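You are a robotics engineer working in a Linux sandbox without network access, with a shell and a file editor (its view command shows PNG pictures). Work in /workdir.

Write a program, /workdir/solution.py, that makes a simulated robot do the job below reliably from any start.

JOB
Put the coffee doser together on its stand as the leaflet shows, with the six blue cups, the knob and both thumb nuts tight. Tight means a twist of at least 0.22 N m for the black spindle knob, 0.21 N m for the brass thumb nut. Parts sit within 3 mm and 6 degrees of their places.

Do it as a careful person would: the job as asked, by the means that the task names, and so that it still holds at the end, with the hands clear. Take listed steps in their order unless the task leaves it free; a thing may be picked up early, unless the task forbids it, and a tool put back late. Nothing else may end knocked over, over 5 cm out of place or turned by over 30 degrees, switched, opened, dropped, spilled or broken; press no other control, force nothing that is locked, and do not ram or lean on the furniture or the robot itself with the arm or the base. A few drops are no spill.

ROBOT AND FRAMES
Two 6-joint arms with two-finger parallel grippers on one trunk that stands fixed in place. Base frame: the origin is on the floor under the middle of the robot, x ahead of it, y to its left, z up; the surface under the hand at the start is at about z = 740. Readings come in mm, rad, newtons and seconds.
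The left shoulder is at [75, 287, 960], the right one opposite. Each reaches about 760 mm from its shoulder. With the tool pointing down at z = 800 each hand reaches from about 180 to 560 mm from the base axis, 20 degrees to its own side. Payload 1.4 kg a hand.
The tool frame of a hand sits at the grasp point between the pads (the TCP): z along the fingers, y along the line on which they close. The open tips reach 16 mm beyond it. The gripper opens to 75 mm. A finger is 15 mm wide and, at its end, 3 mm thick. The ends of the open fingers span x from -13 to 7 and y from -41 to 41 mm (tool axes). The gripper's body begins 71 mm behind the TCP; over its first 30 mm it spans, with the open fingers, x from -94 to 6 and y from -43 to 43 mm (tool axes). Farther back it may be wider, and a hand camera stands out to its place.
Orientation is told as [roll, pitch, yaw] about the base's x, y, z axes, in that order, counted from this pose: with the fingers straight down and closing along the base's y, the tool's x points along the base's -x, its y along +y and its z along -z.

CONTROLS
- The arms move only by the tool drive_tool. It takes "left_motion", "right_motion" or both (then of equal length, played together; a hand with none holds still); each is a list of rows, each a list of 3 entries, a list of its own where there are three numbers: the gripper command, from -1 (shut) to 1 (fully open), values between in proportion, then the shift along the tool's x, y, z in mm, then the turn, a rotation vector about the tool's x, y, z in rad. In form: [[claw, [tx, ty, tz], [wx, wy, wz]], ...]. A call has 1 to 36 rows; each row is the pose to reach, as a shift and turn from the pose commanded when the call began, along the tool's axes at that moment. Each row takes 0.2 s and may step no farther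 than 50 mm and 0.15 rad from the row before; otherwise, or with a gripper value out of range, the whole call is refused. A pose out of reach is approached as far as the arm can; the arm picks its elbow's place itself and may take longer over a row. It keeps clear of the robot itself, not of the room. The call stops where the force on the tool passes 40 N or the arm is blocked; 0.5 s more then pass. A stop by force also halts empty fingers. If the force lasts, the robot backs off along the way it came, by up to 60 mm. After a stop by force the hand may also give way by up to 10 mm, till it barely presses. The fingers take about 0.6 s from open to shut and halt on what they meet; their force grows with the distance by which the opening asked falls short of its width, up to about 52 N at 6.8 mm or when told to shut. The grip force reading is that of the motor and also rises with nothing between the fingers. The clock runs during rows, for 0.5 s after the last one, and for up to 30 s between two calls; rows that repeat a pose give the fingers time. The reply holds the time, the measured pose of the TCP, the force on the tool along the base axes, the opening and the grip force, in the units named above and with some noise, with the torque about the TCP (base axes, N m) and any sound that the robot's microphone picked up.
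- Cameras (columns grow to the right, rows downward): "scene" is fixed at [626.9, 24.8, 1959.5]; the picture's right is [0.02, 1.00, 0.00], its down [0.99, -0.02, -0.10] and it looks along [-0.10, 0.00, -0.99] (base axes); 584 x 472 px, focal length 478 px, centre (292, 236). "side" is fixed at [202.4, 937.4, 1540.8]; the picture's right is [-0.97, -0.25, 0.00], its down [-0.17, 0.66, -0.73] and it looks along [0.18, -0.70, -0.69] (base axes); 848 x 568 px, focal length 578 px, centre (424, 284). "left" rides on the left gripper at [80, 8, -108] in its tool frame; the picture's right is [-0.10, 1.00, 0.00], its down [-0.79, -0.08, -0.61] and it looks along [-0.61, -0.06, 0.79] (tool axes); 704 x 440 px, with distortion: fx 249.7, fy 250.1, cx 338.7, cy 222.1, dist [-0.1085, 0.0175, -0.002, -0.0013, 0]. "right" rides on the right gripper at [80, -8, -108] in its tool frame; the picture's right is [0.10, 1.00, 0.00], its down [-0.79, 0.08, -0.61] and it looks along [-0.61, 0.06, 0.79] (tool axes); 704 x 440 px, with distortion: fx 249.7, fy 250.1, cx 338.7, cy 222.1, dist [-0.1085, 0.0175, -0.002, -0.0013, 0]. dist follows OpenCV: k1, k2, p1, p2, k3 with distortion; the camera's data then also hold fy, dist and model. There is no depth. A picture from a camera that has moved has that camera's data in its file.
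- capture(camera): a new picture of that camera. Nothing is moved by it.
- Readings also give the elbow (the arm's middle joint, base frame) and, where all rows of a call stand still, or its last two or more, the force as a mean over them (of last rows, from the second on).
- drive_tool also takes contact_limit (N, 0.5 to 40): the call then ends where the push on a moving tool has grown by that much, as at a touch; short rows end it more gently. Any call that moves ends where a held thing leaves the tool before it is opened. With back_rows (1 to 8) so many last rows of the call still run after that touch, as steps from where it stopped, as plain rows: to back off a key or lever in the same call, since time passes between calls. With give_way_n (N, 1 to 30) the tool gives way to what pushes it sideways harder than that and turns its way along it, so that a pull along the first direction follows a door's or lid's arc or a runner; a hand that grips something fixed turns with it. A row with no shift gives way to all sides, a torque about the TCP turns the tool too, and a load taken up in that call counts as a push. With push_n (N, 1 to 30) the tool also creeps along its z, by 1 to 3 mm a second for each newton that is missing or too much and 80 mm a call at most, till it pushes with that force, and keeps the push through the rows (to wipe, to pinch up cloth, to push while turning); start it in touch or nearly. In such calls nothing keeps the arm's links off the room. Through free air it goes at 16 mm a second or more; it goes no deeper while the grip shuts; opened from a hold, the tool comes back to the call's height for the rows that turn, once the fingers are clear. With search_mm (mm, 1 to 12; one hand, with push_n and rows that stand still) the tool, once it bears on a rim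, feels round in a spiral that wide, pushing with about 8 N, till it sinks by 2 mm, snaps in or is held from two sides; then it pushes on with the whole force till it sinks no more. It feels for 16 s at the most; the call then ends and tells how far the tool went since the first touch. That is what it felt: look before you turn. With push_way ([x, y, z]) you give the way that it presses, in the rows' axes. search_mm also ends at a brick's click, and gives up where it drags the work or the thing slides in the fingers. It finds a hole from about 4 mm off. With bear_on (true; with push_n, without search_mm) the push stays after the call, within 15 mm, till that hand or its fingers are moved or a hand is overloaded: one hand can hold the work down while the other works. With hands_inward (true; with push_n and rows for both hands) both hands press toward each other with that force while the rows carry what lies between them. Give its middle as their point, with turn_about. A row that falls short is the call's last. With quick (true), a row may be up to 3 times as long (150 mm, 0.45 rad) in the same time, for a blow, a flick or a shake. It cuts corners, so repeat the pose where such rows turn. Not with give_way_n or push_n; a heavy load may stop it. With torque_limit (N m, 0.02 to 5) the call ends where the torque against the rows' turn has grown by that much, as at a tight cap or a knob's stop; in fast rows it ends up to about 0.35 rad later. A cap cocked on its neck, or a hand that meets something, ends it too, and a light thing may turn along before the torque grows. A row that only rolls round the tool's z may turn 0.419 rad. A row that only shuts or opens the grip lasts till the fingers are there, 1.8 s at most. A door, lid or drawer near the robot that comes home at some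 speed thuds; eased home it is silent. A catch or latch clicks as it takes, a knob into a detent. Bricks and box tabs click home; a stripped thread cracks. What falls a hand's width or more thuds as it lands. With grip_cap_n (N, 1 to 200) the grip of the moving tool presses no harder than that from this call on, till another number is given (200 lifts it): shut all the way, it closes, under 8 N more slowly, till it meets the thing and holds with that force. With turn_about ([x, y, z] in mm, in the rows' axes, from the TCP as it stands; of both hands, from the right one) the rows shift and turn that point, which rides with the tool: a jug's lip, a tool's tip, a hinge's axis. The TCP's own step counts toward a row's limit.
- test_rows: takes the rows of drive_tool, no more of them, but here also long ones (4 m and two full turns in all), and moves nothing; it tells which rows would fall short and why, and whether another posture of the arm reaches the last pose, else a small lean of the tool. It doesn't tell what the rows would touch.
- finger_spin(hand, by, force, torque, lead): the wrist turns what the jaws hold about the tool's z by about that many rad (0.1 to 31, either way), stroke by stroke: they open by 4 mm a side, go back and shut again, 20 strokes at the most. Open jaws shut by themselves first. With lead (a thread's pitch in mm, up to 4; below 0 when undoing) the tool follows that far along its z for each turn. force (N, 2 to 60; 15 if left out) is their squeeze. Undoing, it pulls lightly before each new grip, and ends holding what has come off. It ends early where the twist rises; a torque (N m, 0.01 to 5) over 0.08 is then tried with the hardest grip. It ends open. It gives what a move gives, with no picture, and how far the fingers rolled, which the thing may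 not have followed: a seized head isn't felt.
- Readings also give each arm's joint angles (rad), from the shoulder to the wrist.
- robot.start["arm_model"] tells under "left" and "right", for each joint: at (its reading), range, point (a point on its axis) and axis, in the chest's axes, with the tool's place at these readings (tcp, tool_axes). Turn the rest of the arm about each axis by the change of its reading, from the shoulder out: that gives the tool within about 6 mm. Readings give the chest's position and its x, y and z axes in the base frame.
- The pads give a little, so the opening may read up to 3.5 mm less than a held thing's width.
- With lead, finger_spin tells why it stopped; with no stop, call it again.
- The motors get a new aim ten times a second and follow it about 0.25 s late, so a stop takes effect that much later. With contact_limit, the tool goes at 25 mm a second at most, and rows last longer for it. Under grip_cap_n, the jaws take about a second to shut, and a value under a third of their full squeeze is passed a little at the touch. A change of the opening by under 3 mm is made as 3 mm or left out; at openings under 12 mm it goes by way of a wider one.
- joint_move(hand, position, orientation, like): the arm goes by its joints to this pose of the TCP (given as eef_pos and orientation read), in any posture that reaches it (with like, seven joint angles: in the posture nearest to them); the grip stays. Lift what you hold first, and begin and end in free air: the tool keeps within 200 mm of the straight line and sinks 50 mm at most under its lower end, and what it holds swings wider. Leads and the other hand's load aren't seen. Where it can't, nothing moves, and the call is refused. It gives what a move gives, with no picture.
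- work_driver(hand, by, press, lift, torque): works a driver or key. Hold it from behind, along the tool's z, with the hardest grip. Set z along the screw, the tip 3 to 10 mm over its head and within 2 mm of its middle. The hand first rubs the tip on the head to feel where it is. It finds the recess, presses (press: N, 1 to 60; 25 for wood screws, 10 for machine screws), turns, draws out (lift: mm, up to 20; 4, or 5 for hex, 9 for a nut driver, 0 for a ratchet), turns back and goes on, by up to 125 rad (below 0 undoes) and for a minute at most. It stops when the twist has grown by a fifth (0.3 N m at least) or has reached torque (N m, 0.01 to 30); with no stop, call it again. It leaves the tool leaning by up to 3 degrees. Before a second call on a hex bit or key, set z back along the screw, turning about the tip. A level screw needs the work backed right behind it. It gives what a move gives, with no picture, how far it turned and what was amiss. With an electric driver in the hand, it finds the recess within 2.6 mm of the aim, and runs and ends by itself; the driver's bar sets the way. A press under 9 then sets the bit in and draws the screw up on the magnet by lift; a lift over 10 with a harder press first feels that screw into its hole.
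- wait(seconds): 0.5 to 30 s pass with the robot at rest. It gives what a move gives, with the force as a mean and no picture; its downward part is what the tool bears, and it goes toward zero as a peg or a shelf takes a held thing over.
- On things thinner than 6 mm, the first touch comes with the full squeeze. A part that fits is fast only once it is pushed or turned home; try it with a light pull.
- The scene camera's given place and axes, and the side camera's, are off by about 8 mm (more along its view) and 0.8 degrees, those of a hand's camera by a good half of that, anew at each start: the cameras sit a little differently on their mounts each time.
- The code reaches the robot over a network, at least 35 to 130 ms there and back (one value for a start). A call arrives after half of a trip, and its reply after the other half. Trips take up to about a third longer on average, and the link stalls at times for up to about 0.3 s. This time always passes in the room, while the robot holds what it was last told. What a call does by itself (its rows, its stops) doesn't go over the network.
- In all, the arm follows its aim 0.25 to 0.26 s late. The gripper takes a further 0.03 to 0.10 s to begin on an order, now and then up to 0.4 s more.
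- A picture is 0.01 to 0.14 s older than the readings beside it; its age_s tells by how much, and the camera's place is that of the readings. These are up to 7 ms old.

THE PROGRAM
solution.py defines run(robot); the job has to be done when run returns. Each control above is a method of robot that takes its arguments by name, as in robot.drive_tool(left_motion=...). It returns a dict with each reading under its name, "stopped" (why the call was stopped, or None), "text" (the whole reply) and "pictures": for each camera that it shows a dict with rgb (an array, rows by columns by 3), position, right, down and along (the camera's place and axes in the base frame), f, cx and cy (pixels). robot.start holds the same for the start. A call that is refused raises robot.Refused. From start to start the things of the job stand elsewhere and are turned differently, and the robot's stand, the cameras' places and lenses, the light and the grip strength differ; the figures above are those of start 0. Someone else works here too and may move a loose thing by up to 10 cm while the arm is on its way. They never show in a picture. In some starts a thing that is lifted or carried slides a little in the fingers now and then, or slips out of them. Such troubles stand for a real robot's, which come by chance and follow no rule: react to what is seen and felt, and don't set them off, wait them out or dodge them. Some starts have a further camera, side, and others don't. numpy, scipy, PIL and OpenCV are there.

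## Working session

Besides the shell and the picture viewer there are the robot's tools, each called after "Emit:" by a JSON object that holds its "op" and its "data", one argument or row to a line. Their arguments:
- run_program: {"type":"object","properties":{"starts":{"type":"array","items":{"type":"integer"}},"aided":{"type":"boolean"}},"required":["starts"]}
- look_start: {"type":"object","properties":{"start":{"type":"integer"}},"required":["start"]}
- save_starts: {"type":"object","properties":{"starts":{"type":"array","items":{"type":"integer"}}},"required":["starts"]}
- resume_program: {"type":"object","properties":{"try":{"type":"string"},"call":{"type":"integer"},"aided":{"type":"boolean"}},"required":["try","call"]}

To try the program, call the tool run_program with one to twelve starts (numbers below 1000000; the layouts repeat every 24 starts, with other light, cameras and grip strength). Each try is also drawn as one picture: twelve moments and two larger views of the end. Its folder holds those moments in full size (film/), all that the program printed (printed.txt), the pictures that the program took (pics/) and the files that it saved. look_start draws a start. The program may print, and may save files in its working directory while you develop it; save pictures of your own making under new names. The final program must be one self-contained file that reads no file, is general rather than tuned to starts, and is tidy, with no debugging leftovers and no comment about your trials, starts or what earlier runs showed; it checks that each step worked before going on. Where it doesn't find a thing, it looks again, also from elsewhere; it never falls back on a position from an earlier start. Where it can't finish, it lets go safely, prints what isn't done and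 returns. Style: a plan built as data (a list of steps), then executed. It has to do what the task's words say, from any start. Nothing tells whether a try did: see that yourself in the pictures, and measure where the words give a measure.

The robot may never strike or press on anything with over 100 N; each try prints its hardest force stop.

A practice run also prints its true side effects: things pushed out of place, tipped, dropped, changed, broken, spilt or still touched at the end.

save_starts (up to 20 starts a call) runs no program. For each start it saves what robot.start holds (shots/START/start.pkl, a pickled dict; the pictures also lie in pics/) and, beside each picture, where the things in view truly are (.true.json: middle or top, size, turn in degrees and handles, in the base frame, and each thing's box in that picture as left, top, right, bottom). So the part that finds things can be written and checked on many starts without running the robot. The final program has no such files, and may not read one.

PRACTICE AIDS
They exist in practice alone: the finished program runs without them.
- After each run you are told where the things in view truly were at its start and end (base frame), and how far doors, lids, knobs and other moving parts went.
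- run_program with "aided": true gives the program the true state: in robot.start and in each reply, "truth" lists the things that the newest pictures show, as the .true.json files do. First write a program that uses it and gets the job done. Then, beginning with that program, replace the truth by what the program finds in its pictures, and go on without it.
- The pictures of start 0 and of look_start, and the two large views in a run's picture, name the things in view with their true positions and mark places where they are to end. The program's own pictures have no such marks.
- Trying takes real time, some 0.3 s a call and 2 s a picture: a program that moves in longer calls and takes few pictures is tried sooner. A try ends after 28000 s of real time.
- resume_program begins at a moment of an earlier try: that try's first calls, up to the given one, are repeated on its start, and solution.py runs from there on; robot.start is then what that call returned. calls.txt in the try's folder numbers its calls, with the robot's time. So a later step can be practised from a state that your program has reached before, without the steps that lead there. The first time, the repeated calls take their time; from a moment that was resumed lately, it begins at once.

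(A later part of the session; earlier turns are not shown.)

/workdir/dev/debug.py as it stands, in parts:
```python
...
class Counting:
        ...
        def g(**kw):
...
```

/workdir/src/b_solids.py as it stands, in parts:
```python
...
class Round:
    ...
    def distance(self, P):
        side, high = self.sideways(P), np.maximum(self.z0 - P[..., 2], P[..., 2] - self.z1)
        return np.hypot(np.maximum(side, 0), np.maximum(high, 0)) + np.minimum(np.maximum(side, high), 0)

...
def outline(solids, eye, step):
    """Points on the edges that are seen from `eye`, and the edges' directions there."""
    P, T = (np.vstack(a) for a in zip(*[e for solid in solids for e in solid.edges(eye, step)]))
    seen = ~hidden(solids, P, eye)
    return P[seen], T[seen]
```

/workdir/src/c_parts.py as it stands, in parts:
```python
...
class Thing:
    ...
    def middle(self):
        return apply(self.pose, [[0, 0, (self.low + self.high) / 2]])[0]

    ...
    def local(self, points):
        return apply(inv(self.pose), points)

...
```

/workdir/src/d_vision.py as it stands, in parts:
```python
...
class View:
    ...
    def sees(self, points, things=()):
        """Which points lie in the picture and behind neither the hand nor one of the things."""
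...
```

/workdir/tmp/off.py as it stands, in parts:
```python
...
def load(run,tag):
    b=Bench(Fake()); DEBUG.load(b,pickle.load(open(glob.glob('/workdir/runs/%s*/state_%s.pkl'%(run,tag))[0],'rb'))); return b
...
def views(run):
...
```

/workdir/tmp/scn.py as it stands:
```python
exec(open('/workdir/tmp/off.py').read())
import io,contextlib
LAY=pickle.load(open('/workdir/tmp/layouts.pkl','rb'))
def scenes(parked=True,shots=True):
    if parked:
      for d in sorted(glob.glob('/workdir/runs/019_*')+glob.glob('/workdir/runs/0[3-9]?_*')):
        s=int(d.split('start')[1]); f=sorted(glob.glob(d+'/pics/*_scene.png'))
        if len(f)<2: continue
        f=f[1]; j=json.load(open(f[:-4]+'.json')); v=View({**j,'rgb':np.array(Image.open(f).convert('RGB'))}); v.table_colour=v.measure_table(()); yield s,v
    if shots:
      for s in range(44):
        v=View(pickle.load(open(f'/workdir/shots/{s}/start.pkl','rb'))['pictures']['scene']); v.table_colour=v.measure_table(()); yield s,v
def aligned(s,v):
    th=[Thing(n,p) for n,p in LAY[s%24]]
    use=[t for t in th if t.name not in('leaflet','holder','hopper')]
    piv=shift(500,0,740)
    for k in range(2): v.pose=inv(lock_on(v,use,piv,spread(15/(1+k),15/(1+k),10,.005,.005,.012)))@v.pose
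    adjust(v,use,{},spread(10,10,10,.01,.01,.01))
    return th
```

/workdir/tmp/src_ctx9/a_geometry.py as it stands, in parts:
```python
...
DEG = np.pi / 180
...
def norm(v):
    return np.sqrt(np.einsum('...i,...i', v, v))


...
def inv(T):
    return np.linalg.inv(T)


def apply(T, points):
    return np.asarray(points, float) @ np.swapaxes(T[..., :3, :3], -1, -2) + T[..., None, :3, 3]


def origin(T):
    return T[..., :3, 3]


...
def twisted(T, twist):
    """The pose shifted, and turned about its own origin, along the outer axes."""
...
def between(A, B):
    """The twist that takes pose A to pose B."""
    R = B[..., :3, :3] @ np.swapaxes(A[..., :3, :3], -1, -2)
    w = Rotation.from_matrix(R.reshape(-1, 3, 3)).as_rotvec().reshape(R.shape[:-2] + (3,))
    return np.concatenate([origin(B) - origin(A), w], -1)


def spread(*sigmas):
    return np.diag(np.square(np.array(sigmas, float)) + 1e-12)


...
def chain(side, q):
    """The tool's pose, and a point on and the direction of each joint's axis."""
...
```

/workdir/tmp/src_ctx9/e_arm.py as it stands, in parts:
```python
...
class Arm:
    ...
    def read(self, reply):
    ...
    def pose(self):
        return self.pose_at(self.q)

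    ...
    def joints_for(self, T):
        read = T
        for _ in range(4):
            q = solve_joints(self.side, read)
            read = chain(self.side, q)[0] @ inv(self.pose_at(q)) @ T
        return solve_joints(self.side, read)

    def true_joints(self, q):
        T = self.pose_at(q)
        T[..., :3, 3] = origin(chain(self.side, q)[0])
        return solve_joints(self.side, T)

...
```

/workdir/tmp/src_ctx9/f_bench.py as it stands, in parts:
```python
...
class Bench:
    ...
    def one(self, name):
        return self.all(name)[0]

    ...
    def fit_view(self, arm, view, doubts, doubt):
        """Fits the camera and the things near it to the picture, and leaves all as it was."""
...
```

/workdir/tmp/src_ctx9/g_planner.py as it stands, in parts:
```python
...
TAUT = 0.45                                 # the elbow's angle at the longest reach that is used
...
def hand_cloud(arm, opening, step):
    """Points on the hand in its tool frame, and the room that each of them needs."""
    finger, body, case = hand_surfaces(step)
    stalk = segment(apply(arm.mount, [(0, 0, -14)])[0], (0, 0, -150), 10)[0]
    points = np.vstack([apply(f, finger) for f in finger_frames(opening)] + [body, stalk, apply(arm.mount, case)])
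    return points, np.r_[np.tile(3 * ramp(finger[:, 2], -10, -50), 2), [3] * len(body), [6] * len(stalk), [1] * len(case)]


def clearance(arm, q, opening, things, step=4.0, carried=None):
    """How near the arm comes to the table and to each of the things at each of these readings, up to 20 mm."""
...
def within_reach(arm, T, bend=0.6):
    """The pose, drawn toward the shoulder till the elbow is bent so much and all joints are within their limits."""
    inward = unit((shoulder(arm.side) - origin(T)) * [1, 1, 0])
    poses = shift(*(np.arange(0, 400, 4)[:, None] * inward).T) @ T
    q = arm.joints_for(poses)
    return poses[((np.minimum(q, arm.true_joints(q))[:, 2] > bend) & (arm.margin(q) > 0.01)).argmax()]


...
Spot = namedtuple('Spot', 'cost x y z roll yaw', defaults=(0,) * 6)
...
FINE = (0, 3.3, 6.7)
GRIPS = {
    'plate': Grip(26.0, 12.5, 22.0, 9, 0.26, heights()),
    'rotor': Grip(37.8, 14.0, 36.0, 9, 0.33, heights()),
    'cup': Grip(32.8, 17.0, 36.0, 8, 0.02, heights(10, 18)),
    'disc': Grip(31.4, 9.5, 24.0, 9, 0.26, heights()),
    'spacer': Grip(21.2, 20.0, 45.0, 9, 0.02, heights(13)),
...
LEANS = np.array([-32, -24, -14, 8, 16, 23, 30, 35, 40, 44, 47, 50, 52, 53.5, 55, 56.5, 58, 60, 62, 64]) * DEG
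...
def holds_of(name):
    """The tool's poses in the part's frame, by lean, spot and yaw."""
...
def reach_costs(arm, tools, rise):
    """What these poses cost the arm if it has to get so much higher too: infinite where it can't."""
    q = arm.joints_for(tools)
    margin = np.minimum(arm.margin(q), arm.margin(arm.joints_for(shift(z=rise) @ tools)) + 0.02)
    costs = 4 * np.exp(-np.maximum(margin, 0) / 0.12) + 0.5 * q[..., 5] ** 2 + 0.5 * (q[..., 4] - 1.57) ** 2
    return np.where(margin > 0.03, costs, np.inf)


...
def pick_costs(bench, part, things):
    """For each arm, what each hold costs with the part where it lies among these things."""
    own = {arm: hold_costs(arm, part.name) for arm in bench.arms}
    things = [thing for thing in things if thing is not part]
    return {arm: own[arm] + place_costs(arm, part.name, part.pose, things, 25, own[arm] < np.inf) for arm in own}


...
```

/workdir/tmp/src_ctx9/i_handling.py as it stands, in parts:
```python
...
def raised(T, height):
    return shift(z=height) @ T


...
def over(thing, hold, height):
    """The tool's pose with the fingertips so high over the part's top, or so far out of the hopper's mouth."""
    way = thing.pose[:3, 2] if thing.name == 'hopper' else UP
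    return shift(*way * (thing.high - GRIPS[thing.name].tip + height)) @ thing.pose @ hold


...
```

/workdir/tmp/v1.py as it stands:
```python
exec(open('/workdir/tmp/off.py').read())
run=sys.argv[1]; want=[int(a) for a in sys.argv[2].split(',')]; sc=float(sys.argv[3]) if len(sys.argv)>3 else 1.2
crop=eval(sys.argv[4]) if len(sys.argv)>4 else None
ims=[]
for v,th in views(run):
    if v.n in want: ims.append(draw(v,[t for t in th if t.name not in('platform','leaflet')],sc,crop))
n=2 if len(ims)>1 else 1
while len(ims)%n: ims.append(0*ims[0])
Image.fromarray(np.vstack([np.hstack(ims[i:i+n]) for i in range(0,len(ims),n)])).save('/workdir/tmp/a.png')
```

View /workdir/tmp/a.png

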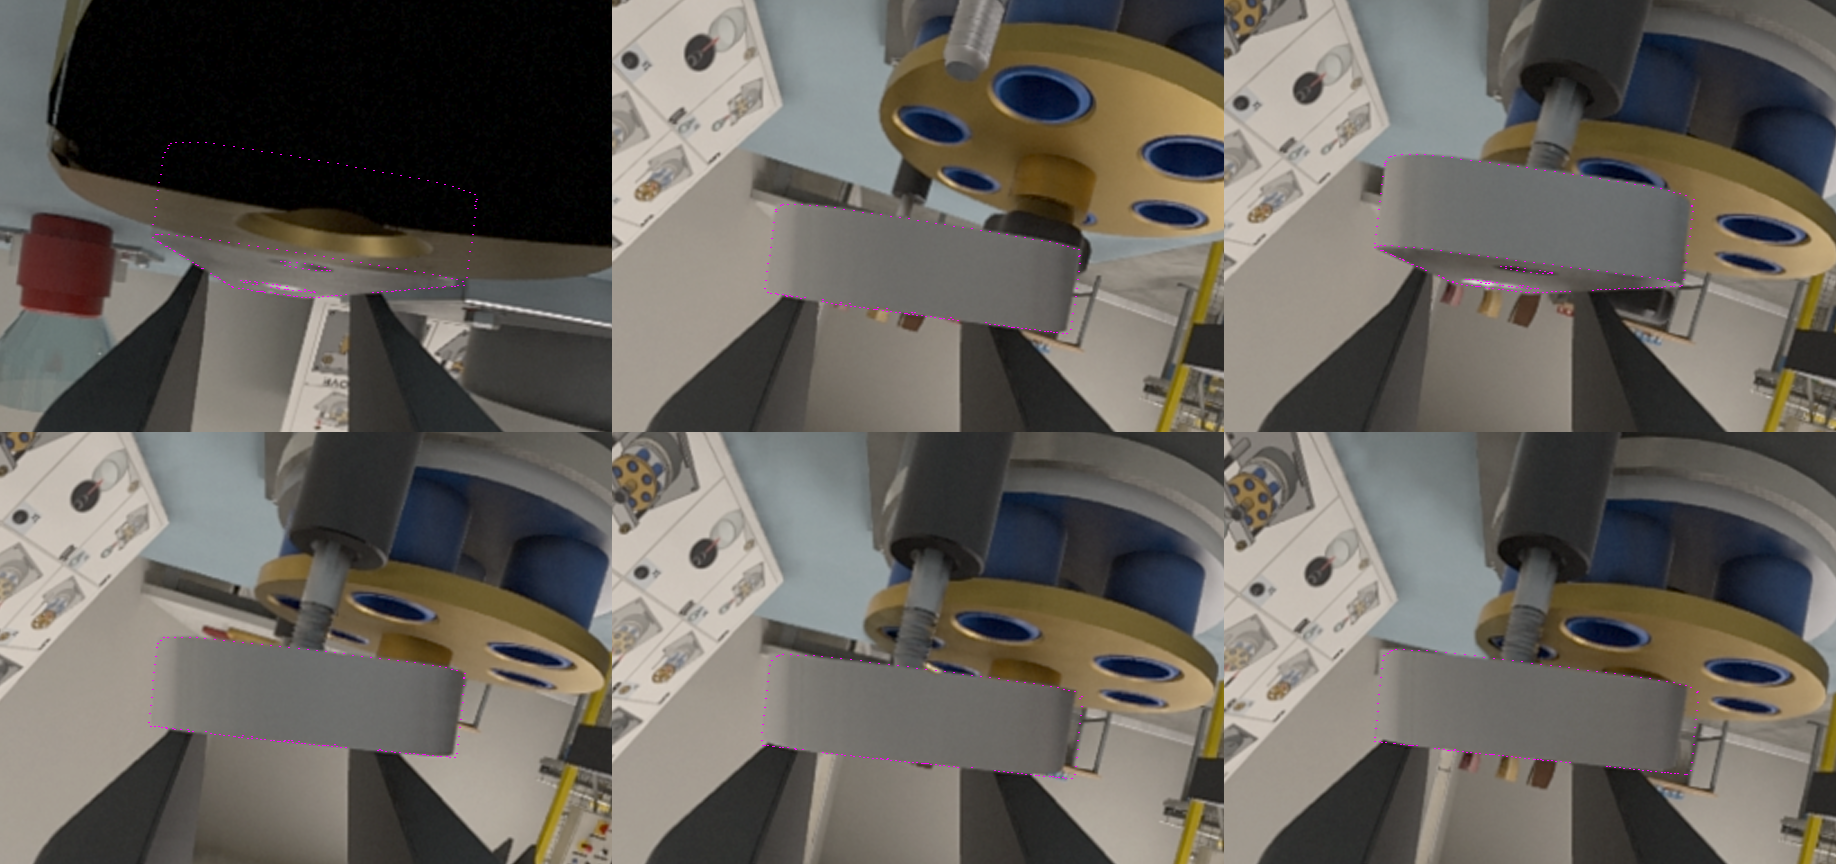

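```bash
cd /workdir; for f in runs/0[23]*/log.txt; do awk -v f=$f '/pick bridge/{on=1; p=$0} on&&/   gap /{g=$2" "$3} on&&/   slid /{s=$0} on&&/stuck/{n++} on&&/== state|Trouble/{sub(/.*\] (left|right)/,"",p); print substr(f,6,12), p, "|", g, s, "stuck", n+0; on=0;n=0}' $f; done | sed 's/  */ /g' | cut -c1-220
```

```text
023_start0/l cost 7.2 lean 30 yaw 1 -> -93 [-37.8 -0.6 19.3] to [562.7 160.7 860. ] tilt 4 t 1225 | 46.0 51.7 slid [ -3.7 0.7 -1.1 -53. -192.3 -11.7] stuck 0
023_start1/l cost 6.3 lean 35 yaw 1 -> -91 [-38.5 0. 17.4] to [559.1 99.8 860. ] tilt 4 t 1077 | 45.6 54.2 slid [ -0.5 0. 0.1 -3.8 -55.6 -5.6] stuck 0
028_start194 cost 6.8 lean 35 yaw 3 -> -91 [-38.5 0. 17.4] to [556.3 80.8 860. ] tilt 4 t 1010 | 45.7 55.2 slid [-1.5 -0. -0. -2.8 -0.3 -3.5] stuck 1
028_start195 cost 5.4 lean 23 yaw 2 -> -89 [-36.8 0. 18. ] to [521.9 161.2 843. ] tilt 0 t 965 | 45.9 51.0 slid [ 0.1 -0.1 -0.2 4. 1. -0.7] stuck 3
028_start196 cost 7.2 lean 23 yaw -1 -> -92 [-36.8 -0.6 19.6] to [570.5 220.2 860. ] tilt 4 t 904 | 45.9 59.5 slid [ 0.2 0. -0.2 -0.9 -3.3 -2.1] stuck 0
028_start197 cost 7.0 lean 47 yaw 3 -> 92 [-39.9 0. 16.1] to [581.2 -7.5 860. ] tilt 4 t 1144 | 45.6 56.5 slid [ -0.4 0. -0.2 6.5 -52.6 10.8] stuck 1
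028_start198 cost 4.9 lean 40 yaw 1 -> 91 [-27.1 0. 16.9] to [504. 28.9 843. ] tilt 0 t 1015 | 45.3 55.9 slid [-1.2 -0.1 -0.2 5.1 -0. 1.6] stuck 4
028_start201 cost 5.4 lean 35 yaw 4 -> -90 [-38.5 0. 17.4] to [518.3 99. 843. ] tilt 0 t 1110 | 45.9 49.8 slid [-1.1 0.1 -0.1 -4.2 -3. 1.8] stuck 1
028_start202 cost 6.9 lean 47 yaw -6 -> 91 [39.9 -0. 16.1] to [560.5 8.2 860. ] tilt 4 t 983 | stuck 0
028_start202 cost 6.9 lean 47 yaw -6 -> 91 [39.9 -0. 16.1] to [560.5 8.2 860. ] tilt 4 t 1018 | stuck 0
028_start202 cost 6.9 lean 47 yaw -6 -> 91 [39.9 -0. 16.1] to [560.5 8.2 860. ] tilt 4 t 1084 | 45.4 53.1 slid [ 0.3 0.1 -0.1 -11. -3.4 6.9] stuck 0
028_start204 cost 11.4 lean 53 yaw -1 -> 95 [-40.5 0.4 17.1] to [609.8 -18.4 860. ] tilt 8 t 1099 | 46.1 54.3 slid [ -8.2 0.9 -3. 25.7 -52.7 -14.1] stuck 1
028_start206 cost 6.5 lean 30 yaw 2 -> -90 [-37.8 0. 17.8] to [572.4 159.7 860. ] tilt 4 t 1054 | 45.8 50.6 slid [-1.8 0. 0.3 0.8 -0.9 -0.7] stuck 0
028_start211 cost 4.8 lean 23 yaw 0 -> -90 [-36.8 0. 18. ] to [469.1 102.4 843. ] tilt 0 t 1545 | 45.8 54.2 slid [ 0.2 0.1 -0.3 -2.8 -3.5 0.5] stuck 1
028_start212 cost 6.9 lean 35 yaw 0 -> -91 [-38.5 0. 17.4] to [572. 98.1 860. ] tilt 4 t 1064 | 45.6 58.9 slid [-0.7 -0.1 -0. 3.6 0.2 -0.1] stuck 0
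028_start214 cost 11.4 lean 35 yaw -2 -> -94 [-38.5 -0.5 19. ] to [617. 158.4 860. ] tilt 12 t 1092 | 46.0 55.7 slid [ -1.2 0.6 -0.7 -37.5 -67.4 -14.2] stuck 1
036_start202 cost 6.9 lean 47 yaw -6 -> 91 [39.9 -0. 16.1] to [560.5 8.2 860. ] tilt 0 -> 4 t 1067 | 45.4 53.6 slid [ 0.5 0.2 0.1 -8.5 -1.7 -1.1] stuck 0
036_start211 cost 4.8 lean 23 yaw 0 -> -90 [-36.8 0. 18. ] to [469.1 102.4 843. ] tilt 0 -> 0 t 984 | 45.8 54.5 slid [ 0.1 0.1 -0.3 -7.3 -1.9 0.7] stuck 0
036_start212 cost 6.9 lean 35 yaw 0 -> -91 [-38.5 0. 17.4] to [572. 98.1 860. ] tilt 0 -> 4 t 1056 | 45.6 58.5 slid [-0.6 -0.1 -0.1 3.9 0.3 -1.5] stuck 0
036_start216 cost 7.3 lean 30 yaw 2 -> -92 [-37.8 -0.6 19.3] to [572.7 164.4 860. ] tilt 0 -> 4 t 1051 | 45.9 52.2 slid [-1.4 0.1 0.3 -5. -3.9 -0.4] stuck 0
036_start217 cost 8.0 lean 40 yaw 1 -> -91 [-52.1 0. 16.9] to [561.4 139.3 860. ] tilt 0 -> 4 t 1092 | stuck 0
036_start217 cost 6.6 lean 35 yaw 0 -> -91 [-38.5 0. 17.4] to [561.4 139.3 860. ] tilt 0 -> 4 t 1116 | 45.5 54.5 slid [-1.1 0.1 0.1 0.2 -4.4 1.5] stuck 0
038_start204 cost 11.3 lean 55 yaw -1 -> 95 [-40.6 0.3 16.9] to [609.8 -18.4 860. ] tilt 0 -> 8 t 1157 | 46.1 54.3 slid [ -28.6 0.2 6.3 32.9 -100.7 -9.9] stuck 16
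038_start204 cost 11.1 lean 54 yaw 91 -> 95 [-40.5 0.4 17.1] to [609.8 -18.4 860. ] tilt 0 -> 8 t 1388 | 0.0 41.5 slid [ -28.6 0.2 6.3 32.9 -100.7 -9.9] stuck 0
038_start204 cost 11.4 lean 47 yaw 90 -> 96 [-39.9 0.4 17.7] to [609.8 -18.4 860. ] tilt 0 -> 12 t 1426 | 0.0 36.8 slid [ -28.6 0.2 6.3 32.9 -100.7 -9.9] stuck 0
038_start204 cost 11.1 lean 54 yaw 91 -> 95 [-40.5 0.4 17.1] to [609.8 -18.4 860. ] tilt 0 -> 8 t 1475 | 0.0 40.8 slid [ -28.6 0.2 6.3 32.9 -100.7 -9.9] stuck 0
038_start204 cost 11.4 lean 47 yaw 91 -> 96 [-39.9 0.4 17.7] to [609.8 -18.4 860. ] tilt 0 -> 12 t 1511 | 0.0 39.1 slid [ -28.6 0.2 6.3 32.9 -100.7 -9.9] stuck 0
038_start204 cost 11.2 lean 54 yaw 91 -> 95 [-40.5 0.4 17.1] to [609.8 -18.4 860. ] tilt 0 -> 8 t 1561 | 0.0 41.4 slid [ -28.6 0.2 6.3 32.9 -100.7 -9.9] stuck 0
038_start217 cost 6.6 lean 35 yaw 0 -> -91 [-38.5 0. 17.4] to [561.4 139.3 860. ] tilt 0 -> 4 t 1261 | 45.5 53.8 slid [ -0.5 -0.1 0.2 4.4 -47.6 1.6] stuck 0
038_start223 cost 5.0 lean 23 yaw 1 -> -89 [-36.8 0. 18. ] to [503. 136.7 843. ] tilt 0 -> 0 t 1052 | 45.8 55.1 slid [ 0.1 -0.1 -0.2 4.5 0.8 -0.6] stuck 0
038_start224 cost 5.4 lean 35 yaw 1 -> -89 [-38.5 0. 17.4] to [527.2 76.5 843. ] tilt 0 -> 0 t 1011 | 45.8 53.1 slid [ 0.1 0. -0.2 3.3 -0.2 0.1] stuck 0
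038_start227 cost 5.2 lean 44 yaw 5 -> 90 [-27.6 0. 16.5] to [535.1 61.9 843. ] tilt 0 -> 0 t 1111 | 45.2 51.4 slid [ 0. -0.4 -0.1 14.4 1.5 1. ] stuck 0
038_start229 cost 12.7 lean 44 yaw -2 -> 98 [39.6 -0.4 18.1] to [623.4 3.4 860. ] tilt 0 -> 16 t 1240 | 46.0 59.1 slid [ 1. 0.6 -0.8 -32.7 90.5 17.8] stuck 0
038_start231 cost 4.8 lean 35 yaw 0 -> 90 [-38.5 0. 17.4] to [524.1 16.7 843. ] tilt 0 -> 0 t 1050 | 45.6 59.3 slid [-0.3 -0.3 -0.2 16.1 0.5 0.4] stuck 4
038_start232 cost 5.1 lean 44 yaw 0 -> 91 [-27.6 0. 16.5] to [508. -0.5 843. ] tilt 0 -> 0 t 988 | 45.3 50.8 slid [ 0.4 -0.5 -0.2 17.3 7.8 -0. ] stuck 1
038_start233 cost 5.3 lean 44 yaw -0 -> 89 [-27.6 0. 16.5] to [536.1 62.2 843. ] tilt 0 -> 0 t 1074 | 45.4 51.9 slid [ 0.3 -0.6 -0.3 18.6 1.4 4.8] stuck 2
038_start237 cost 5.4 lean 30 yaw -2 -> -90 [-37.8 0. 17.8] to [504.9 165.8 843. ] tilt 0 -> 0 t 1039 | 45.6 59.5 slid [ 0.3 0.2 -0.3 -8.9 -1.1 -0.4] stuck 0
038_start239 cost 6.7 lean 35 yaw -1 -> -91 [-38.5 0. 17.4] to [582.3 112.7 860. ] tilt 0 -> 4 t 1021 | 45.6 55.9 slid [-1.3 0.1 0. -3. -1.8 -1.4] stuck 1
```

```bash
cd /workdir; cat > tmp/b5.py <<'EOF'
exec(open('/workdir/tmp/off.py').read())
import io,contextlib
new_edges=visible_edges
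def old_edges(view, thing, things):
    eye = origin(view.pose)
    step = max(1.2, 3 * norm(thing.middle() - eye) / view.focus[0])
    P, T = outline(thing.solids, thing.local([eye])[0], step)
    if things is None: return P, T
    seen = view.sees(apply(thing.pose, P), [other for other in things if other is not thing])
    return P[seen], T[seen]
run=sys.argv[1]; b=load(run,'ready'); D=[]; S={}
for k,(v,th) in enumerate(views(run)):
    if k%3: continue
    b.things=th; arm=b.arms[v.L['hand']=='right']; arm.mount=v.mount
    held=[t for t in th if t.state=='held']; arm.held=held[0] if held else None
    if held: arm.hold=inv(held[0].pose)@v.pose@inv(v.mount)
    fits=[]
    for f in (old_edges,new_edges):
        visible_edges=f
        fits.append(b.fit_view(arm,v,{},spread(1,1,1,.005,.005,.005)))
    tcp=[origin(f.camera@inv(v.mount)) for f in fits]
    hd=norm(fits[0].poses[held[0]][:3,3]-fits[1].poses[held[0]][:3,3]) if held and held[0] in fits[0].poses and held[0] in fits[1].poses else np.nan
    D.append([norm(tcp[0]-tcp[1]),hd,fits[0].quality or np.nan,fits[1].quality or np.nan])
    for t in fits[0].support:
        if t in fits[1].support: S.setdefault(t.name,[]).append([fits[0].support[t].mean(),fits[1].support[t].mean(),len(fits[0].support[t]),len(fits[1].support[t])])
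D=np.array(D); print(np.nanpercentile(D,[50,90,100],axis=0))
for n in S: print(n,np.mean(S[n],0))
EOF
python3 tmp/b5.py 038_start229 & python3 tmp/b5.py 038_start233; wait
```

```text
[[0.07 0.09 0.69 0.69]
 [0.12 0.24 0.75 0.74]
 [0.2  0.45 0.77 0.78]]
stand [  0.65   0.65 353.3  301.91]
rotor [  0.63   0.63 264.65 235.71]
bridge [  0.63   0.64 198.13 221.92]
cup [ 0.65  0.65 81.82 69.38]
red cup [  0.61   0.6  111.62  91.94]
knob [ 0.5   0.52 59.92 55.75]
nut [ 0.66  0.67 73.55 60.64]
plate [  0.7    0.71 156.11 140.39]
spacer [ 0.73  0.73 53.12 47.65]
disc [  0.7    0.71 340.45 304.95]
hopper [  0.44   0.46 158.5  135.3 ]
lid [  0.63   0.62 213.17 173.67]
[[0.06 0.07 0.72 0.72]
 [0.14 0.25 0.76 0.76]
 [0.3  0.35 0.81 0.82]]
stand [  0.72   0.72 404.14 346.77]
rotor [  0.7    0.7  304.   258.86]
bridge [  0.7    0.72 168.24 190.08]
cup [ 0.72  0.72 85.14 67.73]
knob [ 0.62  0.63 87.87 75.22]
spacer [ 0.77  0.79 63.49 56.89]
hopper [  0.55   0.56 127.38 106.62]
plate [  0.72   0.73 200.39 172.51]
nut [ 0.7   0.72 88.64 68.6 ]
red cup [  0.65   0.65 125.3   96.25]
disc [  0.72   0.73 342.03 289.13]
lid [  0.67   0.69 200.   144.6 ]
numpy/_core/fromnumeric.py:3860: RuntimeWarning: Mean of empty slice.
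  return _methods._mean(a, axis=axis, dtype=dtype,
numpy/_core/_methods.py:136: RuntimeWarning: invalid value encountered in divide
  ret = um.true_divide(
```

```bash
cd /workdir; sed -n 33,67p runs/038_start210/log.txt | cut -c1-260; cat tmp/d2.py | head -40
```

```text
** pick knob [707.   79.2 740. ] left cost 29.5 lean 55 yaw -27 -> 33 [-7.9  4.  28.7] to [375. 530. 740.] tilt 0 -> 0 t 120
   look#43 l d [-3.1 -0.5  0.3] [-4.5 -3.8 11.3] sta0.59 kno0.63
   [44 drive_tool] stops so far: 1 | stopped in row 19 (left hand): the arm was blocked; the commanded pose is now the measured one
Trouble: the left arm was stopped: stopped in row 19 (left hand): the arm was blocked; the commanded pose is now the measured one
   [45 drive_tool] stops so far: 1
   [46 joint_move] stops so far: 1
   [47 joint_move] stops so far: 1
   [48 drive_tool] stops so far: 2, the hardest at 40 N | stopped in row 7 (left hand): the force on the tool passed its limit at 40 N (the readings are from after the stop); the commanded pose is now the measured one
Trouble: the left arm was stopped: stopped in row 7 (left hand): the force on the tool passed its limit at 40 N (the readings are from after the stop); the commanded pose is now the measured one
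   [49 drive_tool] stops so far: 2, the hardest at 40 N
   [50 joint_move] stops so far: 2, the hardest at 40 N
   [51 joint_move] stops so far: 2, the hardest at 40 N
   [52 drive_tool] stops so far: 2, the hardest at 40 N
   [53 drive_tool] stops so far: 2, the hardest at 40 N
   find holder [(1.26, [636.8, -235.8, 740.0], 0)]
** pick knob [706.9  80.4 740. ] left cost 33.8 lean 55 yaw -20 -> 40 [-8.3  3.  28.7] to [375. 530. 740.] tilt 0 -> 0 t 196
   [56 drive_tool] stops so far: 2, the hardest at 40 N
   [57 drive_tool] stops so far: 2, the hardest at 40 N
   look#58 l d [-0.7  1.7 -0.5] [ -1.   -6.2 -11.8] sta0.68 kno0.63
   [59 drive_tool] stops so far: 2, the hardest at 40 N
   wide 0.20382893386535275 0.5065243821997647
   surprise [-25.5   8.7  -4.1  23.  -44.4   1.6]
   [61 wait] stops so far: 2, the hardest at 40 N
   wide 0.21884694920131864 0.503277848905753
   look#62 l d [-25.2   6.5  -8. ] [-10.7 -50.6  30.3] sta0.50 kno0.74
Trouble: a move of the left arm was refused: row 1 steps farther than a row can; nothing moved
   [64 drive_tool] stops so far: 2, the hardest at 40 N
   [65 drive_tool] stops so far: 2, the hardest at 40 N
   [66 joint_move] stops so far: 2, the hardest at 40 N
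   [67 joint_move] stops so far: 2, the hardest at 40 N
   route lacks -0.26732720236566054
   [68 drive_tool] stops so far: 2, the hardest at 40 N
   [69 drive_tool] stops so far: 2, the hardest at 40 N
   find holder [(1.25, [637.1, -236.0, 740.0], 0)]
== state s01 call 70 t 278.4
exec(open('/workdir/tmp/off.py').read())
b=load('036_start210','ready'); part=b.one('knob'); arm=b.arms[0]; S=b.one('stand')
for l,s,y in ((56,2,34),(56,3,33),(53,2,34),(58,2,34),(56,2,35),(56,2,32)):
    T=part.pose@holds_of('knob')[list(np.round(LEANS/DEG)).index(l),s,y]; q=arm.joints_for(T)
    P,room=hand_cloud(arm,50,4.0); W=apply(T,P); L=S.local(W)
    print(l,s,y,'margin',arm.margin(q))
    for k,so in enumerate(S.solids):
        d=so.distance(L)-room; i=d.argmin()
        if d[i]<3: print('   solid',k,round(d[i],1),'tool',P[i],'room',room[i],'stand',L[i])
    read,j,_=chain(1.,q); J=apply(T@inv(read),j); print('   joints',S.local(J)[2:5].round(0).tolist())
```

```bash
cd /workdir; ls runs/038_start210/film runs/038_start210/pics | head -30; sed -n 38,70p runs/038_start210/calls.txt | cut -c1-100; python3 tmp/v1.py 038_start210 43,58,62 1.1
```

```text
runs/038_start210/film:
00_0s.png
01_99s.png
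02_197s.png
03_387s.png
04_552s.png
05_751s.png
06_826s.png
07_849s.png
08_857s.png
09_868s.png
10_874s.png
11_881s.png

runs/038_start210/pics:
000_left.json
000_left.png
000_right.json
000_right.png
000_scene.json
000_scene.png
000_side.json
000_side.png
007_scene.json
007_scene.png
011_right.json
011_right.png
014_right.json
014_right.png
016_right.json
38 119.8 s drive_tool
39 119.8 s capture
40 129.3 s capture
41 164.9 s drive_tool
42 166.7 s drive_tool
43 166.8 s capture
44 172.1 s drive_tool
45 176.5 s drive_tool
46 177.3 s joint_move
47 178.1 s joint_move
48 180.0 s drive_tool
49 184.0 s drive_tool
50 184.8 s joint_move
51 185.5 s joint_move
52 193.3 s drive_tool
53 196.5 s drive_tool
54 196.6 s capture
55 205.2 s capture
56 240.6 s drive_tool
57 242.4 s drive_tool
58 242.4 s capture
59 248.9 s drive_tool
60 248.9 s capture
61 253.0 s wait
62 253.0 s capture
63 261.6 s drive_tool
64 262.3 s drive_tool
65 263.1 s joint_move
66 263.9 s joint_move
67 271.8 s drive_tool
68 278.4 s drive_tool
69 278.4 s capture
70 290.7 s capture
```

View /workdir/tmp/a.png

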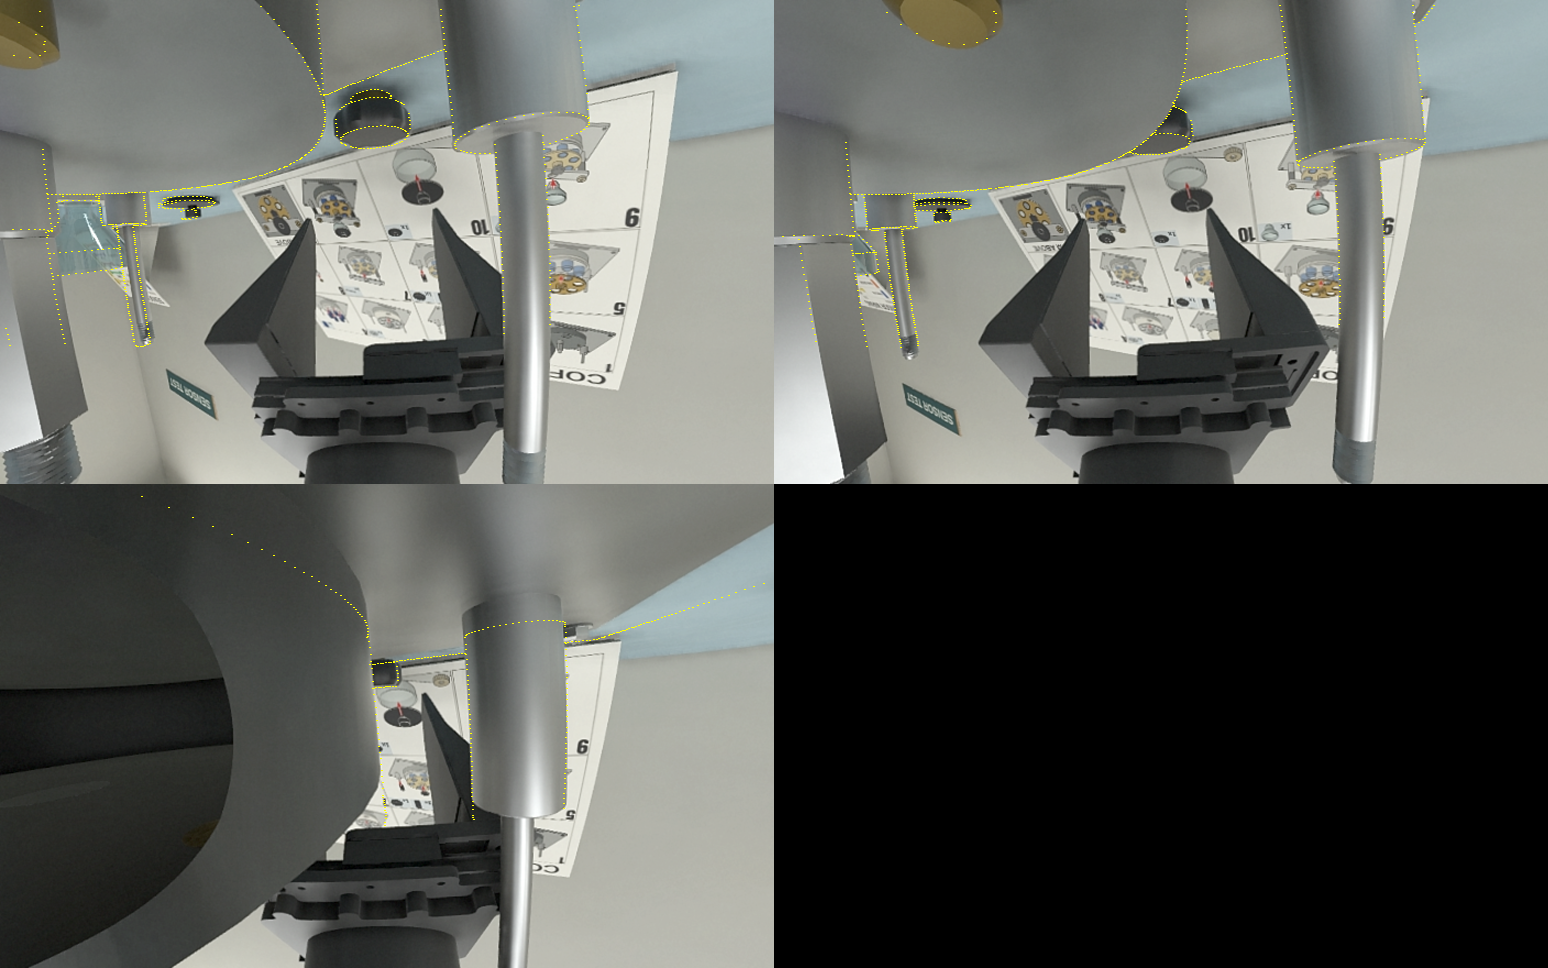

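```bash
cd /workdir; cat > tmp/d4.py <<'EOF'
exec(open('/workdir/tmp/off.py').read())
b=load('038_start210','ready'); part=b.one('knob'); arm=b.arms[0]; S=b.one('stand')
print(origin(S.pose),origin(part.pose),between(arm.pose(),chain(1.,arm.q)[0]))
def limit(T,op):
    P,room=hand_cloud(arm,op,4.0); L=S.local(apply(T,P)); out=[]
    for k,so in enumerate(S.solids):
        d=so.distance(L)-room; i=d.argmin()
        if d[i]<6: out.append('s%d %.1f tool%s'%(k,d[i],P[i].round().astype(int).tolist()))
    q=arm.joints_for(T); read,j,_=chain(1.,q); J=S.local(apply(T@inv(read),j))
    return out,'q3 %.2f true %.2f'%(q[2],arm.true_joints(q)[2]),J[3:5].round().astype(int).tolist()
c=pick_costs(b,part,b.things)[arm]
for i in np.argsort(c.ravel())[:2]:
    idx=np.unravel_index(i,c.shape); hold=holds_of('knob')[idx]; print('hold',LEANS[idx[0]]/DEG,GRIPS['knob'].spots[idx[1]],idx[2],c[idx])
    A=within_reach(arm,over(part,hold,30)); B=within_reach(arm,over(part,hold,4),TAUT); C=raised(part.pose@hold,1.5)
    for T in [A,twisted(A,between(A,B)/2),B,twisted(B,between(B,C)/2),C]: print('  ',origin(T).round(),*limit(T,54))
EOF
python3 tmp/d4.py
```

```text
[573.31  55.4  740.  ] [706.97  79.19 740.  ] [ 25.15 -35.42 -10.87  -0.12   0.01  -0.02]
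hold 55.0 Spot(cost=4, x=0, y=0, z=9, roll=0, yaw=3.3) 33 29.234539278221536
   [695.  84. 814.] ['s9 0.0 tool[8, 32, -101]'] q3 0.66 true 0.91 [[-35, 94, 248], [23, 79, 205]]
   [697.  84. 801.] ['s9 2.0 tool[8, 32, -101]'] q3 0.62 true 0.88 [[-33, 93, 235], [25, 78, 192]]
   [699.  83. 788.] ['s9 -3.0 tool[-8, 27, -129]'] q3 0.57 true 0.85 [[-31, 93, 222], [27, 77, 179]]
   [699.  83. 779.] ['s9 -3.2 tool[-8, 27, -129]'] q3 0.57 true 0.85 [[-31, 93, 213], [27, 77, 170]]
   [699.  83. 770.] ['s0 0.2 tool[109, -1, -125]', 's2 -1.8 tool[8, -42, -37]', 's9 -3.2 tool[-8, 27, -129]'] q3 0.57 true 0.84 [[-31, 93, 205], [27, 77, 162]]
hold 64.0 Spot(cost=4, x=0, y=0, z=9, roll=0, yaw=6.7) 12 inf
   [713.  72. 812.] [] q3 0.24 true 0.79 [[275, -117, 222], [217, -89, 185]]
   [713.  72. 799.] [] q3 0.24 true 0.80 [[275, -117, 209], [217, -89, 172]]
   [713.  72. 786.] [] q3 0.24 true 0.80 [[275, -117, 196], [217, -89, 159]]
   [713.  72. 778.] [] q3 0.24 true 0.81 [[275, -117, 187], [217, -89, 150]]
   [713.  72. 769.] [] q3 0.24 true 0.81 [[275, -117, 178], [217, -89, 141]]
```

```bash
cd /workdir; cat tmp/p5.py; cat tmp/short.sh; cat > tmp/d5.py <<'EOF'
exec(open('/workdir/tmp/off.py').read())
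b=load('038_start210','ready'); part=b.one('knob'); arm=b.arms[0]; S=b.one('stand')
for x in (0,-4,-8,-12):
  for z in (4,9,12):
    GRIPS['knob']=GRIPS['knob']._replace(spots=[Spot(0,x=x,z=z,yaw=y) for y in FINE]); holds_of.cache_clear()
    c=pick_costs(b,part,b.things)[arm]
    i=c.argmin(); idx=np.unravel_index(i,c.shape); hold=holds_of('knob')[idx]
    q=arm.joints_for(part.pose@hold)
    print(x,z,'lean',LEANS[idx[0]]/DEG,idx[2]*10+GRIPS['knob'].spots[idx[1]].yaw,round(c[idx],1),clearance(arm,q[None],50,[S]),q[2])
EOF
python3 tmp/d5.py
```

```text
# dry planning of all layouts
exec(open('/workdir/tmp/scn.py').read())
err=float(sys.argv[1]); which=eval(sys.argv[2])
class V:
    def pixels(s,P): return P
    def colour_score(s,c,P): return 1.0*(P[...,0]>s.edge)*(P[...,1]<600)
for s in which:
    b=Bench(Fake(s)); b.robot.t=0; b.things=[Thing('trunk',np.eye(4))]+[Thing(n,p) for n,p in LAY[s]]
    S=b.one('stand').pose; v=V(); v.edge=S[0,3]-273
    for a in b.arms:
        a.pose_at=(lambda a:lambda q:twisted(chain(a.side,q)[0],np.r_[0,0,0,turn(2,-a.side*0.4)[:3,:3]@[0,err,0]]))(a)
    out=[]
    def stand_back(b): pass
    b.overview=lambda:v; b.gone=lambda v:[]
    def hunt(b): pass
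    def pick(b,g):
        g.arm.held=g.thing; out.append('%s:%s%.0f/%.0f%s'%(g.thing.name[:3],g.arm.hand[0],g.cost,np.degrees(np.arccos(-g.hold[2,2])),'~%.0f,%.0f'%(tilt_of(g.goal)/DEG,norm(origin(g.hold)[:2])) if g.thing.name=='bridge' else ''))
    def set_down(b,arm,pl): arm.held.pose=pl; arm.held=None; out[-1]+='>(%.0f,%.0f)'%tuple(origin(pl)[:2])
    t0=time.time()
    for st in PLAN:
        goal=None if st.place is None else S@st.place
        try:
          with contextlib.redirect_stdout(io.StringIO()):
            if st.action is make_room: make_room(b,st); out.append('|')
            elif st.action is put_on:
                g=fetch(b,st.part,goal,st.mouth); g.thing.pose=goal; g.thing.state='placed'; g.arm.held=None; last=g.thing
            else:
                last.pose=goal; k=best_stroke(b,last,goal); out.append('[%s%.0f/%.0f]'%(k[0].hand[0],(k[2]-k[3])/DEG,np.degrees(np.arccos(-k[1][2,2]))))
        except Trouble as e:
            out.append('!!'+st.part+' '+str(e)[:8]); l=b.all(st.part,'loose')
            last=l[0] if l else Thing(st.part,goal); last.pose=goal; last.state='placed'
    print(s,'%.0fs'%(time.time()-t0),' '.join(out),flush=True)
sed -E ':a; s/ (pla|rot|cup|dis|spa|kno|nut|hop|lid):[lr][0-3]\/[0-9]+( |$)/ /; ta'
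0 4 lean -32.0 0 inf [[-8.16 -0.22]] 0.2401710078601731
0 9 lean 55.0 333.3 25.2 [[10.28 -3.2 ]] 0.5642488462583074
0 12 lean 55.0 333.3 25.2 [[13.28 -3.2 ]] 0.567095229244645
-4 4 lean -32.0 0 inf [[-8.03 -0.09]] 0.2401710078601731
-4 9 lean 55.0 340 23.1 [[10.28 -3.03]] 0.7058953067975107
-4 12 lean 53.5 330 14.6 [[17.78 -1.23]] 0.47507435890919597
-8 4 lean -32.0 0 inf [[-7.9   0.04]] 0.2401710078601731
-8 9 lean 53.5 330 20.1 [[14.78 -2.48]] 0.6033046308509871
-8 12 lean 53.5 330 19.9 [[17.78 -2.46]] 0.6049895171715964
-12 4 lean -32.0 0 inf [[-7.76  0.17]] 0.2401710078601731
-12 9 lean 52.0 333.3 26.6 [[16.   -3.52]] 0.6304025125583854
-12 12 lean 55.0 326.7 19.5 [[13.28 -2.47]] 0.7319871557271697
```

```bash
cd /workdir; cat > tmp/d5.py <<'EOF'
exec(open('/workdir/tmp/off.py').read())
b=load('038_start210','ready'); part=b.one('knob'); arm=b.arms[0]; S=b.one('stand')
g0=GRIPS['knob']
for x in (0,-4,-8,-12):
  for z in (9,12):
   for roll in (-12,-6,0,6,12):
    GRIPS['knob']=g0._replace(spots=[Spot(0,x=x,z=z,yaw=y,roll=roll) for y in (0,2,4,6,8)]); holds_of.cache_clear()
    H=holds_of('knob')[:,:,[31,32,33,34,35,0]]
    T=part.pose@H
    ok=np.isfinite(reach_costs(arm,T,25))
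    q=arm.joints_for(T[ok]); g=clearance(arm,q,46,[S]); g[:,0]+=2
    i=g.min(1).argmax(); idx=np.argwhere(ok)[i]
    print(x,z,roll,'lean',LEANS[idx[0]]/DEG,idx[2]*10+310+idx[1]*2,g[i],q[i,2].round(2))
EOF
python3 tmp/d5.py
```

```text
0 9 -12 lean 55.0 340 [13.87 -7.22] 0.57
0 9 -6 lean 55.0 338 [14.01 -4.23] 0.57
0 9 0 lean 55.0 334 [12.28 -2.17] 0.57
0 9 6 lean 53.5 338 [17.63 -2.25] 0.5
0 9 12 lean 53.5 338 [17.27 -3.  ] 0.54
0 12 -12 lean 55.0 338 [16.87 -5.79] 0.52
0 12 -6 lean 55.0 336 [17.01 -3.7 ] 0.53
0 12 0 lean 55.0 334 [15.28 -2.17] 0.58
0 12 6 lean 53.5 336 [20.63  0.28] 0.51
0 12 12 lean 53.5 334 [20.27 -1.48] 0.59
-4 9 -12 lean 53.5 340 [17.27 -4.58] 0.55
-4 9 -6 lean 53.5 340 [17.63 -3.04] 0.58
-4 9 0 lean 55.0 340 [12.28 -3.03] 0.71
-4 9 6 lean 52.0 338 [17.64 -2.47] 0.47
-4 9 12 lean 52.0 338 [17.27 -3.36] 0.52
-4 12 -12 lean 53.5 340 [20.27 -3.78] 0.55
-4 12 -6 lean 53.5 340 [20.63 -3.04] 0.58
-4 12 0 lean 53.5 330 [19.78 -1.23] 0.48
-4 12 6 lean 52.0 336 [20.63 -0.08] 0.48
-4 12 12 lean 52.0 338 [20.27 -2.31] 0.52
-8 9 -12 lean 52.0 340 [17.27 -3.43] 0.52
-8 9 -6 lean 55.0 336 [14.01 -2.68] 0.72
-8 9 0 lean 53.5 330 [16.78 -2.48] 0.6
-8 9 6 lean 52.0 324 [17.63 -3.08] 0.5
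-8 9 12 lean 52.0 314 [17.27 -3.36] 0.52
-8 12 -12 lean 53.5 334 [20.27 -3.1 ] 0.48
-8 12 -6 lean 55.0 336 [17.01 -2.68] 0.73
-8 12 0 lean 53.5 330 [19.78 -2.46] 0.6
-8 12 6 lean 52.0 336 [20.63 -0.85] 0.61
-8 12 12 lean 50.0 326 [20.27 -0.95] 0.52
-12 9 -12 lean 52.0 340 [17.27 -3.13] 0.63
-12 9 -6 lean 53.5 336 [17.63 -2.78] 0.71
-12 9 0 lean 53.5 328 [16.78 -3.46] 0.66
-12 9 6 lean 50.0 330 [17.63 -2.83] 0.51
-12 9 12 lean 52.0 310 [17.27 -2.27] 0.49
-12 12 -12 lean 53.5 334 [20.27 -1.61] 0.61
-12 12 -6 lean 53.5 330 [20.63 -1.56] 0.59
-12 12 0 lean 55.0 328 [15.28 -2.08] 0.75
-12 12 6 lean 50.0 336 [20.63 -2.13] 0.53
-12 12 12 lean 50.0 320 [20.27 -1.61] 0.58
```

```bash
cd /workdir; cat > tmp/d5.py <<'EOF'
exec(open('/workdir/tmp/off.py').read())
b=load('038_start210','ready'); part=b.one('knob'); arm=b.arms[0]; S=b.one('stand')
g0=GRIPS['knob']
for x in (0,-4,-8,-12,-16,-20,-25,-30):
  for z in (9,12):
    GRIPS['knob']=g0._replace(spots=[Spot(0,x=x,z=z,yaw=y,roll=roll) for y in (0,2.5,5,7.5) for roll in (-20,-10,0,5,10,20)]); holds_of.cache_clear()
    H=holds_of('knob')[:,:,[29,30,31,32,33,34,35,0,1,2]]
    T=part.pose@H
    ok=np.isfinite(reach_costs(arm,T,25))
    q=arm.joints_for(T[ok]); g=clearance(arm,q,46,[S]); g[:,0]+=2
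    o=[]
    for i in np.argsort(-g.min(1))[:3]:
        idx=np.argwhere(ok)[i]; sp=GRIPS['knob'].spots[idx[1]]
        o.append('lean %.0f yaw %.0f roll %d gap %.1f q3 %.2f'%(LEANS[idx[0]]/DEG,idx[2]*10+290+sp.yaw,sp.roll,g[i].min(),q[i,2]))
    print(x,z,' | '.join(o))
EOF
python3 tmp/d5.py; grep -h "pick knob" runs/*_start{18,42,66,114,138,210}/log.txt | cut -c1-170
```

```text
0 9 lean 55 yaw 335 roll 0 gap -1.6 q3 0.58 | lean 54 yaw 338 roll 5 gap -1.9 q3 0.50 | lean 54 yaw 335 roll 5 gap -2.7 q3 0.50
0 12 lean 55 yaw 338 roll 5 gap -0.1 q3 0.64 | lean 54 yaw 338 roll 5 gap -0.5 q3 0.50 | lean 54 yaw 335 roll 10 gap -0.7 q3 0.56
-4 9 lean 54 yaw 335 roll 0 gap -2.5 q3 0.57 | lean 54 yaw 338 roll 5 gap -2.9 q3 0.62 | lean 55 yaw 335 roll 0 gap -3.0 q3 0.68
-4 12 lean 54 yaw 338 roll 5 gap -0.8 q3 0.62 | lean 54 yaw 330 roll 0 gap -1.2 q3 0.48 | lean 52 yaw 338 roll 10 gap -1.5 q3 0.51
-8 9 lean 54 yaw 330 roll 0 gap -2.5 q3 0.60 | lean 52 yaw 340 roll 0 gap -2.7 q3 0.58 | lean 52 yaw 325 roll 5 gap -2.7 q3 0.48
-8 12 lean 50 yaw 302 roll 20 gap -1.1 q3 0.49 | lean 52 yaw 332 roll 10 gap -1.5 q3 0.66 | lean 55 yaw 335 roll 5 gap -1.9 q3 0.79
-12 9 lean 47 yaw 308 roll 20 gap -2.7 q3 0.50 | lean 50 yaw 335 roll 5 gap -3.1 q3 0.52 | lean 50 yaw 322 roll 10 gap -3.2 q3 0.54
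-12 12 lean 52 yaw 338 roll -20 gap -1.5 q3 0.47 | lean 47 yaw 308 roll 20 gap -1.5 q3 0.50 | lean 54 yaw 332 roll -10 gap -1.6 q3 0.59
-16 9 lean 52 yaw 332 roll -10 gap -1.6 q3 0.56 | lean 50 yaw 342 roll 0 gap -2.5 q3 0.62 | lean 54 yaw 332 roll -10 gap -2.9 q3 0.68
-16 12 lean 52 yaw 332 roll -10 gap -1.4 q3 0.56 | lean 52 yaw 328 roll 0 gap -2.2 q3 0.63 | lean 52 yaw 325 roll 5 gap -2.4 q3 0.69
-20 9 lean 54 yaw 295 roll 20 gap -2.7 q3 0.59 | lean 55 yaw 310 roll 5 gap -2.9 q3 0.54 | lean 54 yaw 328 roll -10 gap -2.9 q3 0.62
-20 12 lean 44 yaw 312 roll 20 gap -0.9 q3 0.53 | lean 44 yaw 310 roll 20 gap -1.4 q3 0.50 | lean 44 yaw 315 roll 20 gap -1.7 q3 0.55
-25 9 lean 54 yaw 335 roll -10 gap -2.0 q3 0.88 | lean 50 yaw 342 roll -20 gap -2.3 q3 0.78 | lean 55 yaw 335 roll -10 gap -2.4 q3 0.94
-25 12 lean 54 yaw 335 roll -10 gap -2.0 q3 0.88 | lean 50 yaw 342 roll -20 gap -2.3 q3 0.78 | lean 44 yaw 365 roll -20 gap -2.4 q3 0.67
-30 9 lean 50 yaw 335 roll -10 gap -1.9 q3 0.77 | lean 50 yaw 302 roll 20 gap -2.9 q3 0.83 | lean 54 yaw 325 roll -10 gap -2.9 q3 0.73
-30 12 lean 50 yaw 335 roll -10 gap -1.9 q3 0.77 | lean 44 yaw 312 roll 20 gap -2.0 q3 0.74 | lean 44 yaw 365 roll -20 gap -2.4 q3 0.76
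** pick knob [707.   79.2 740. ] left cost 29.5 lean 55 yaw -27 -> 33 [-7.9  4.  28.7] to [375. 530. 740.] tilt 0 -> 0 t 120
** pick knob [706.9  80.4 740. ] left cost 33.8 lean 55 yaw -20 -> 40 [-8.3  3.  28.7] to [375. 530. 740.] tilt 0 -> 0 t 196grep: runs/*_start18/log.txt: No such file or directory
grep: runs/*_start42/log.txt: No such file or directory
grep: runs/*_start114/log.txt: No such file or directory
grep: runs/*_start138/log.txt: No such file or directory
```

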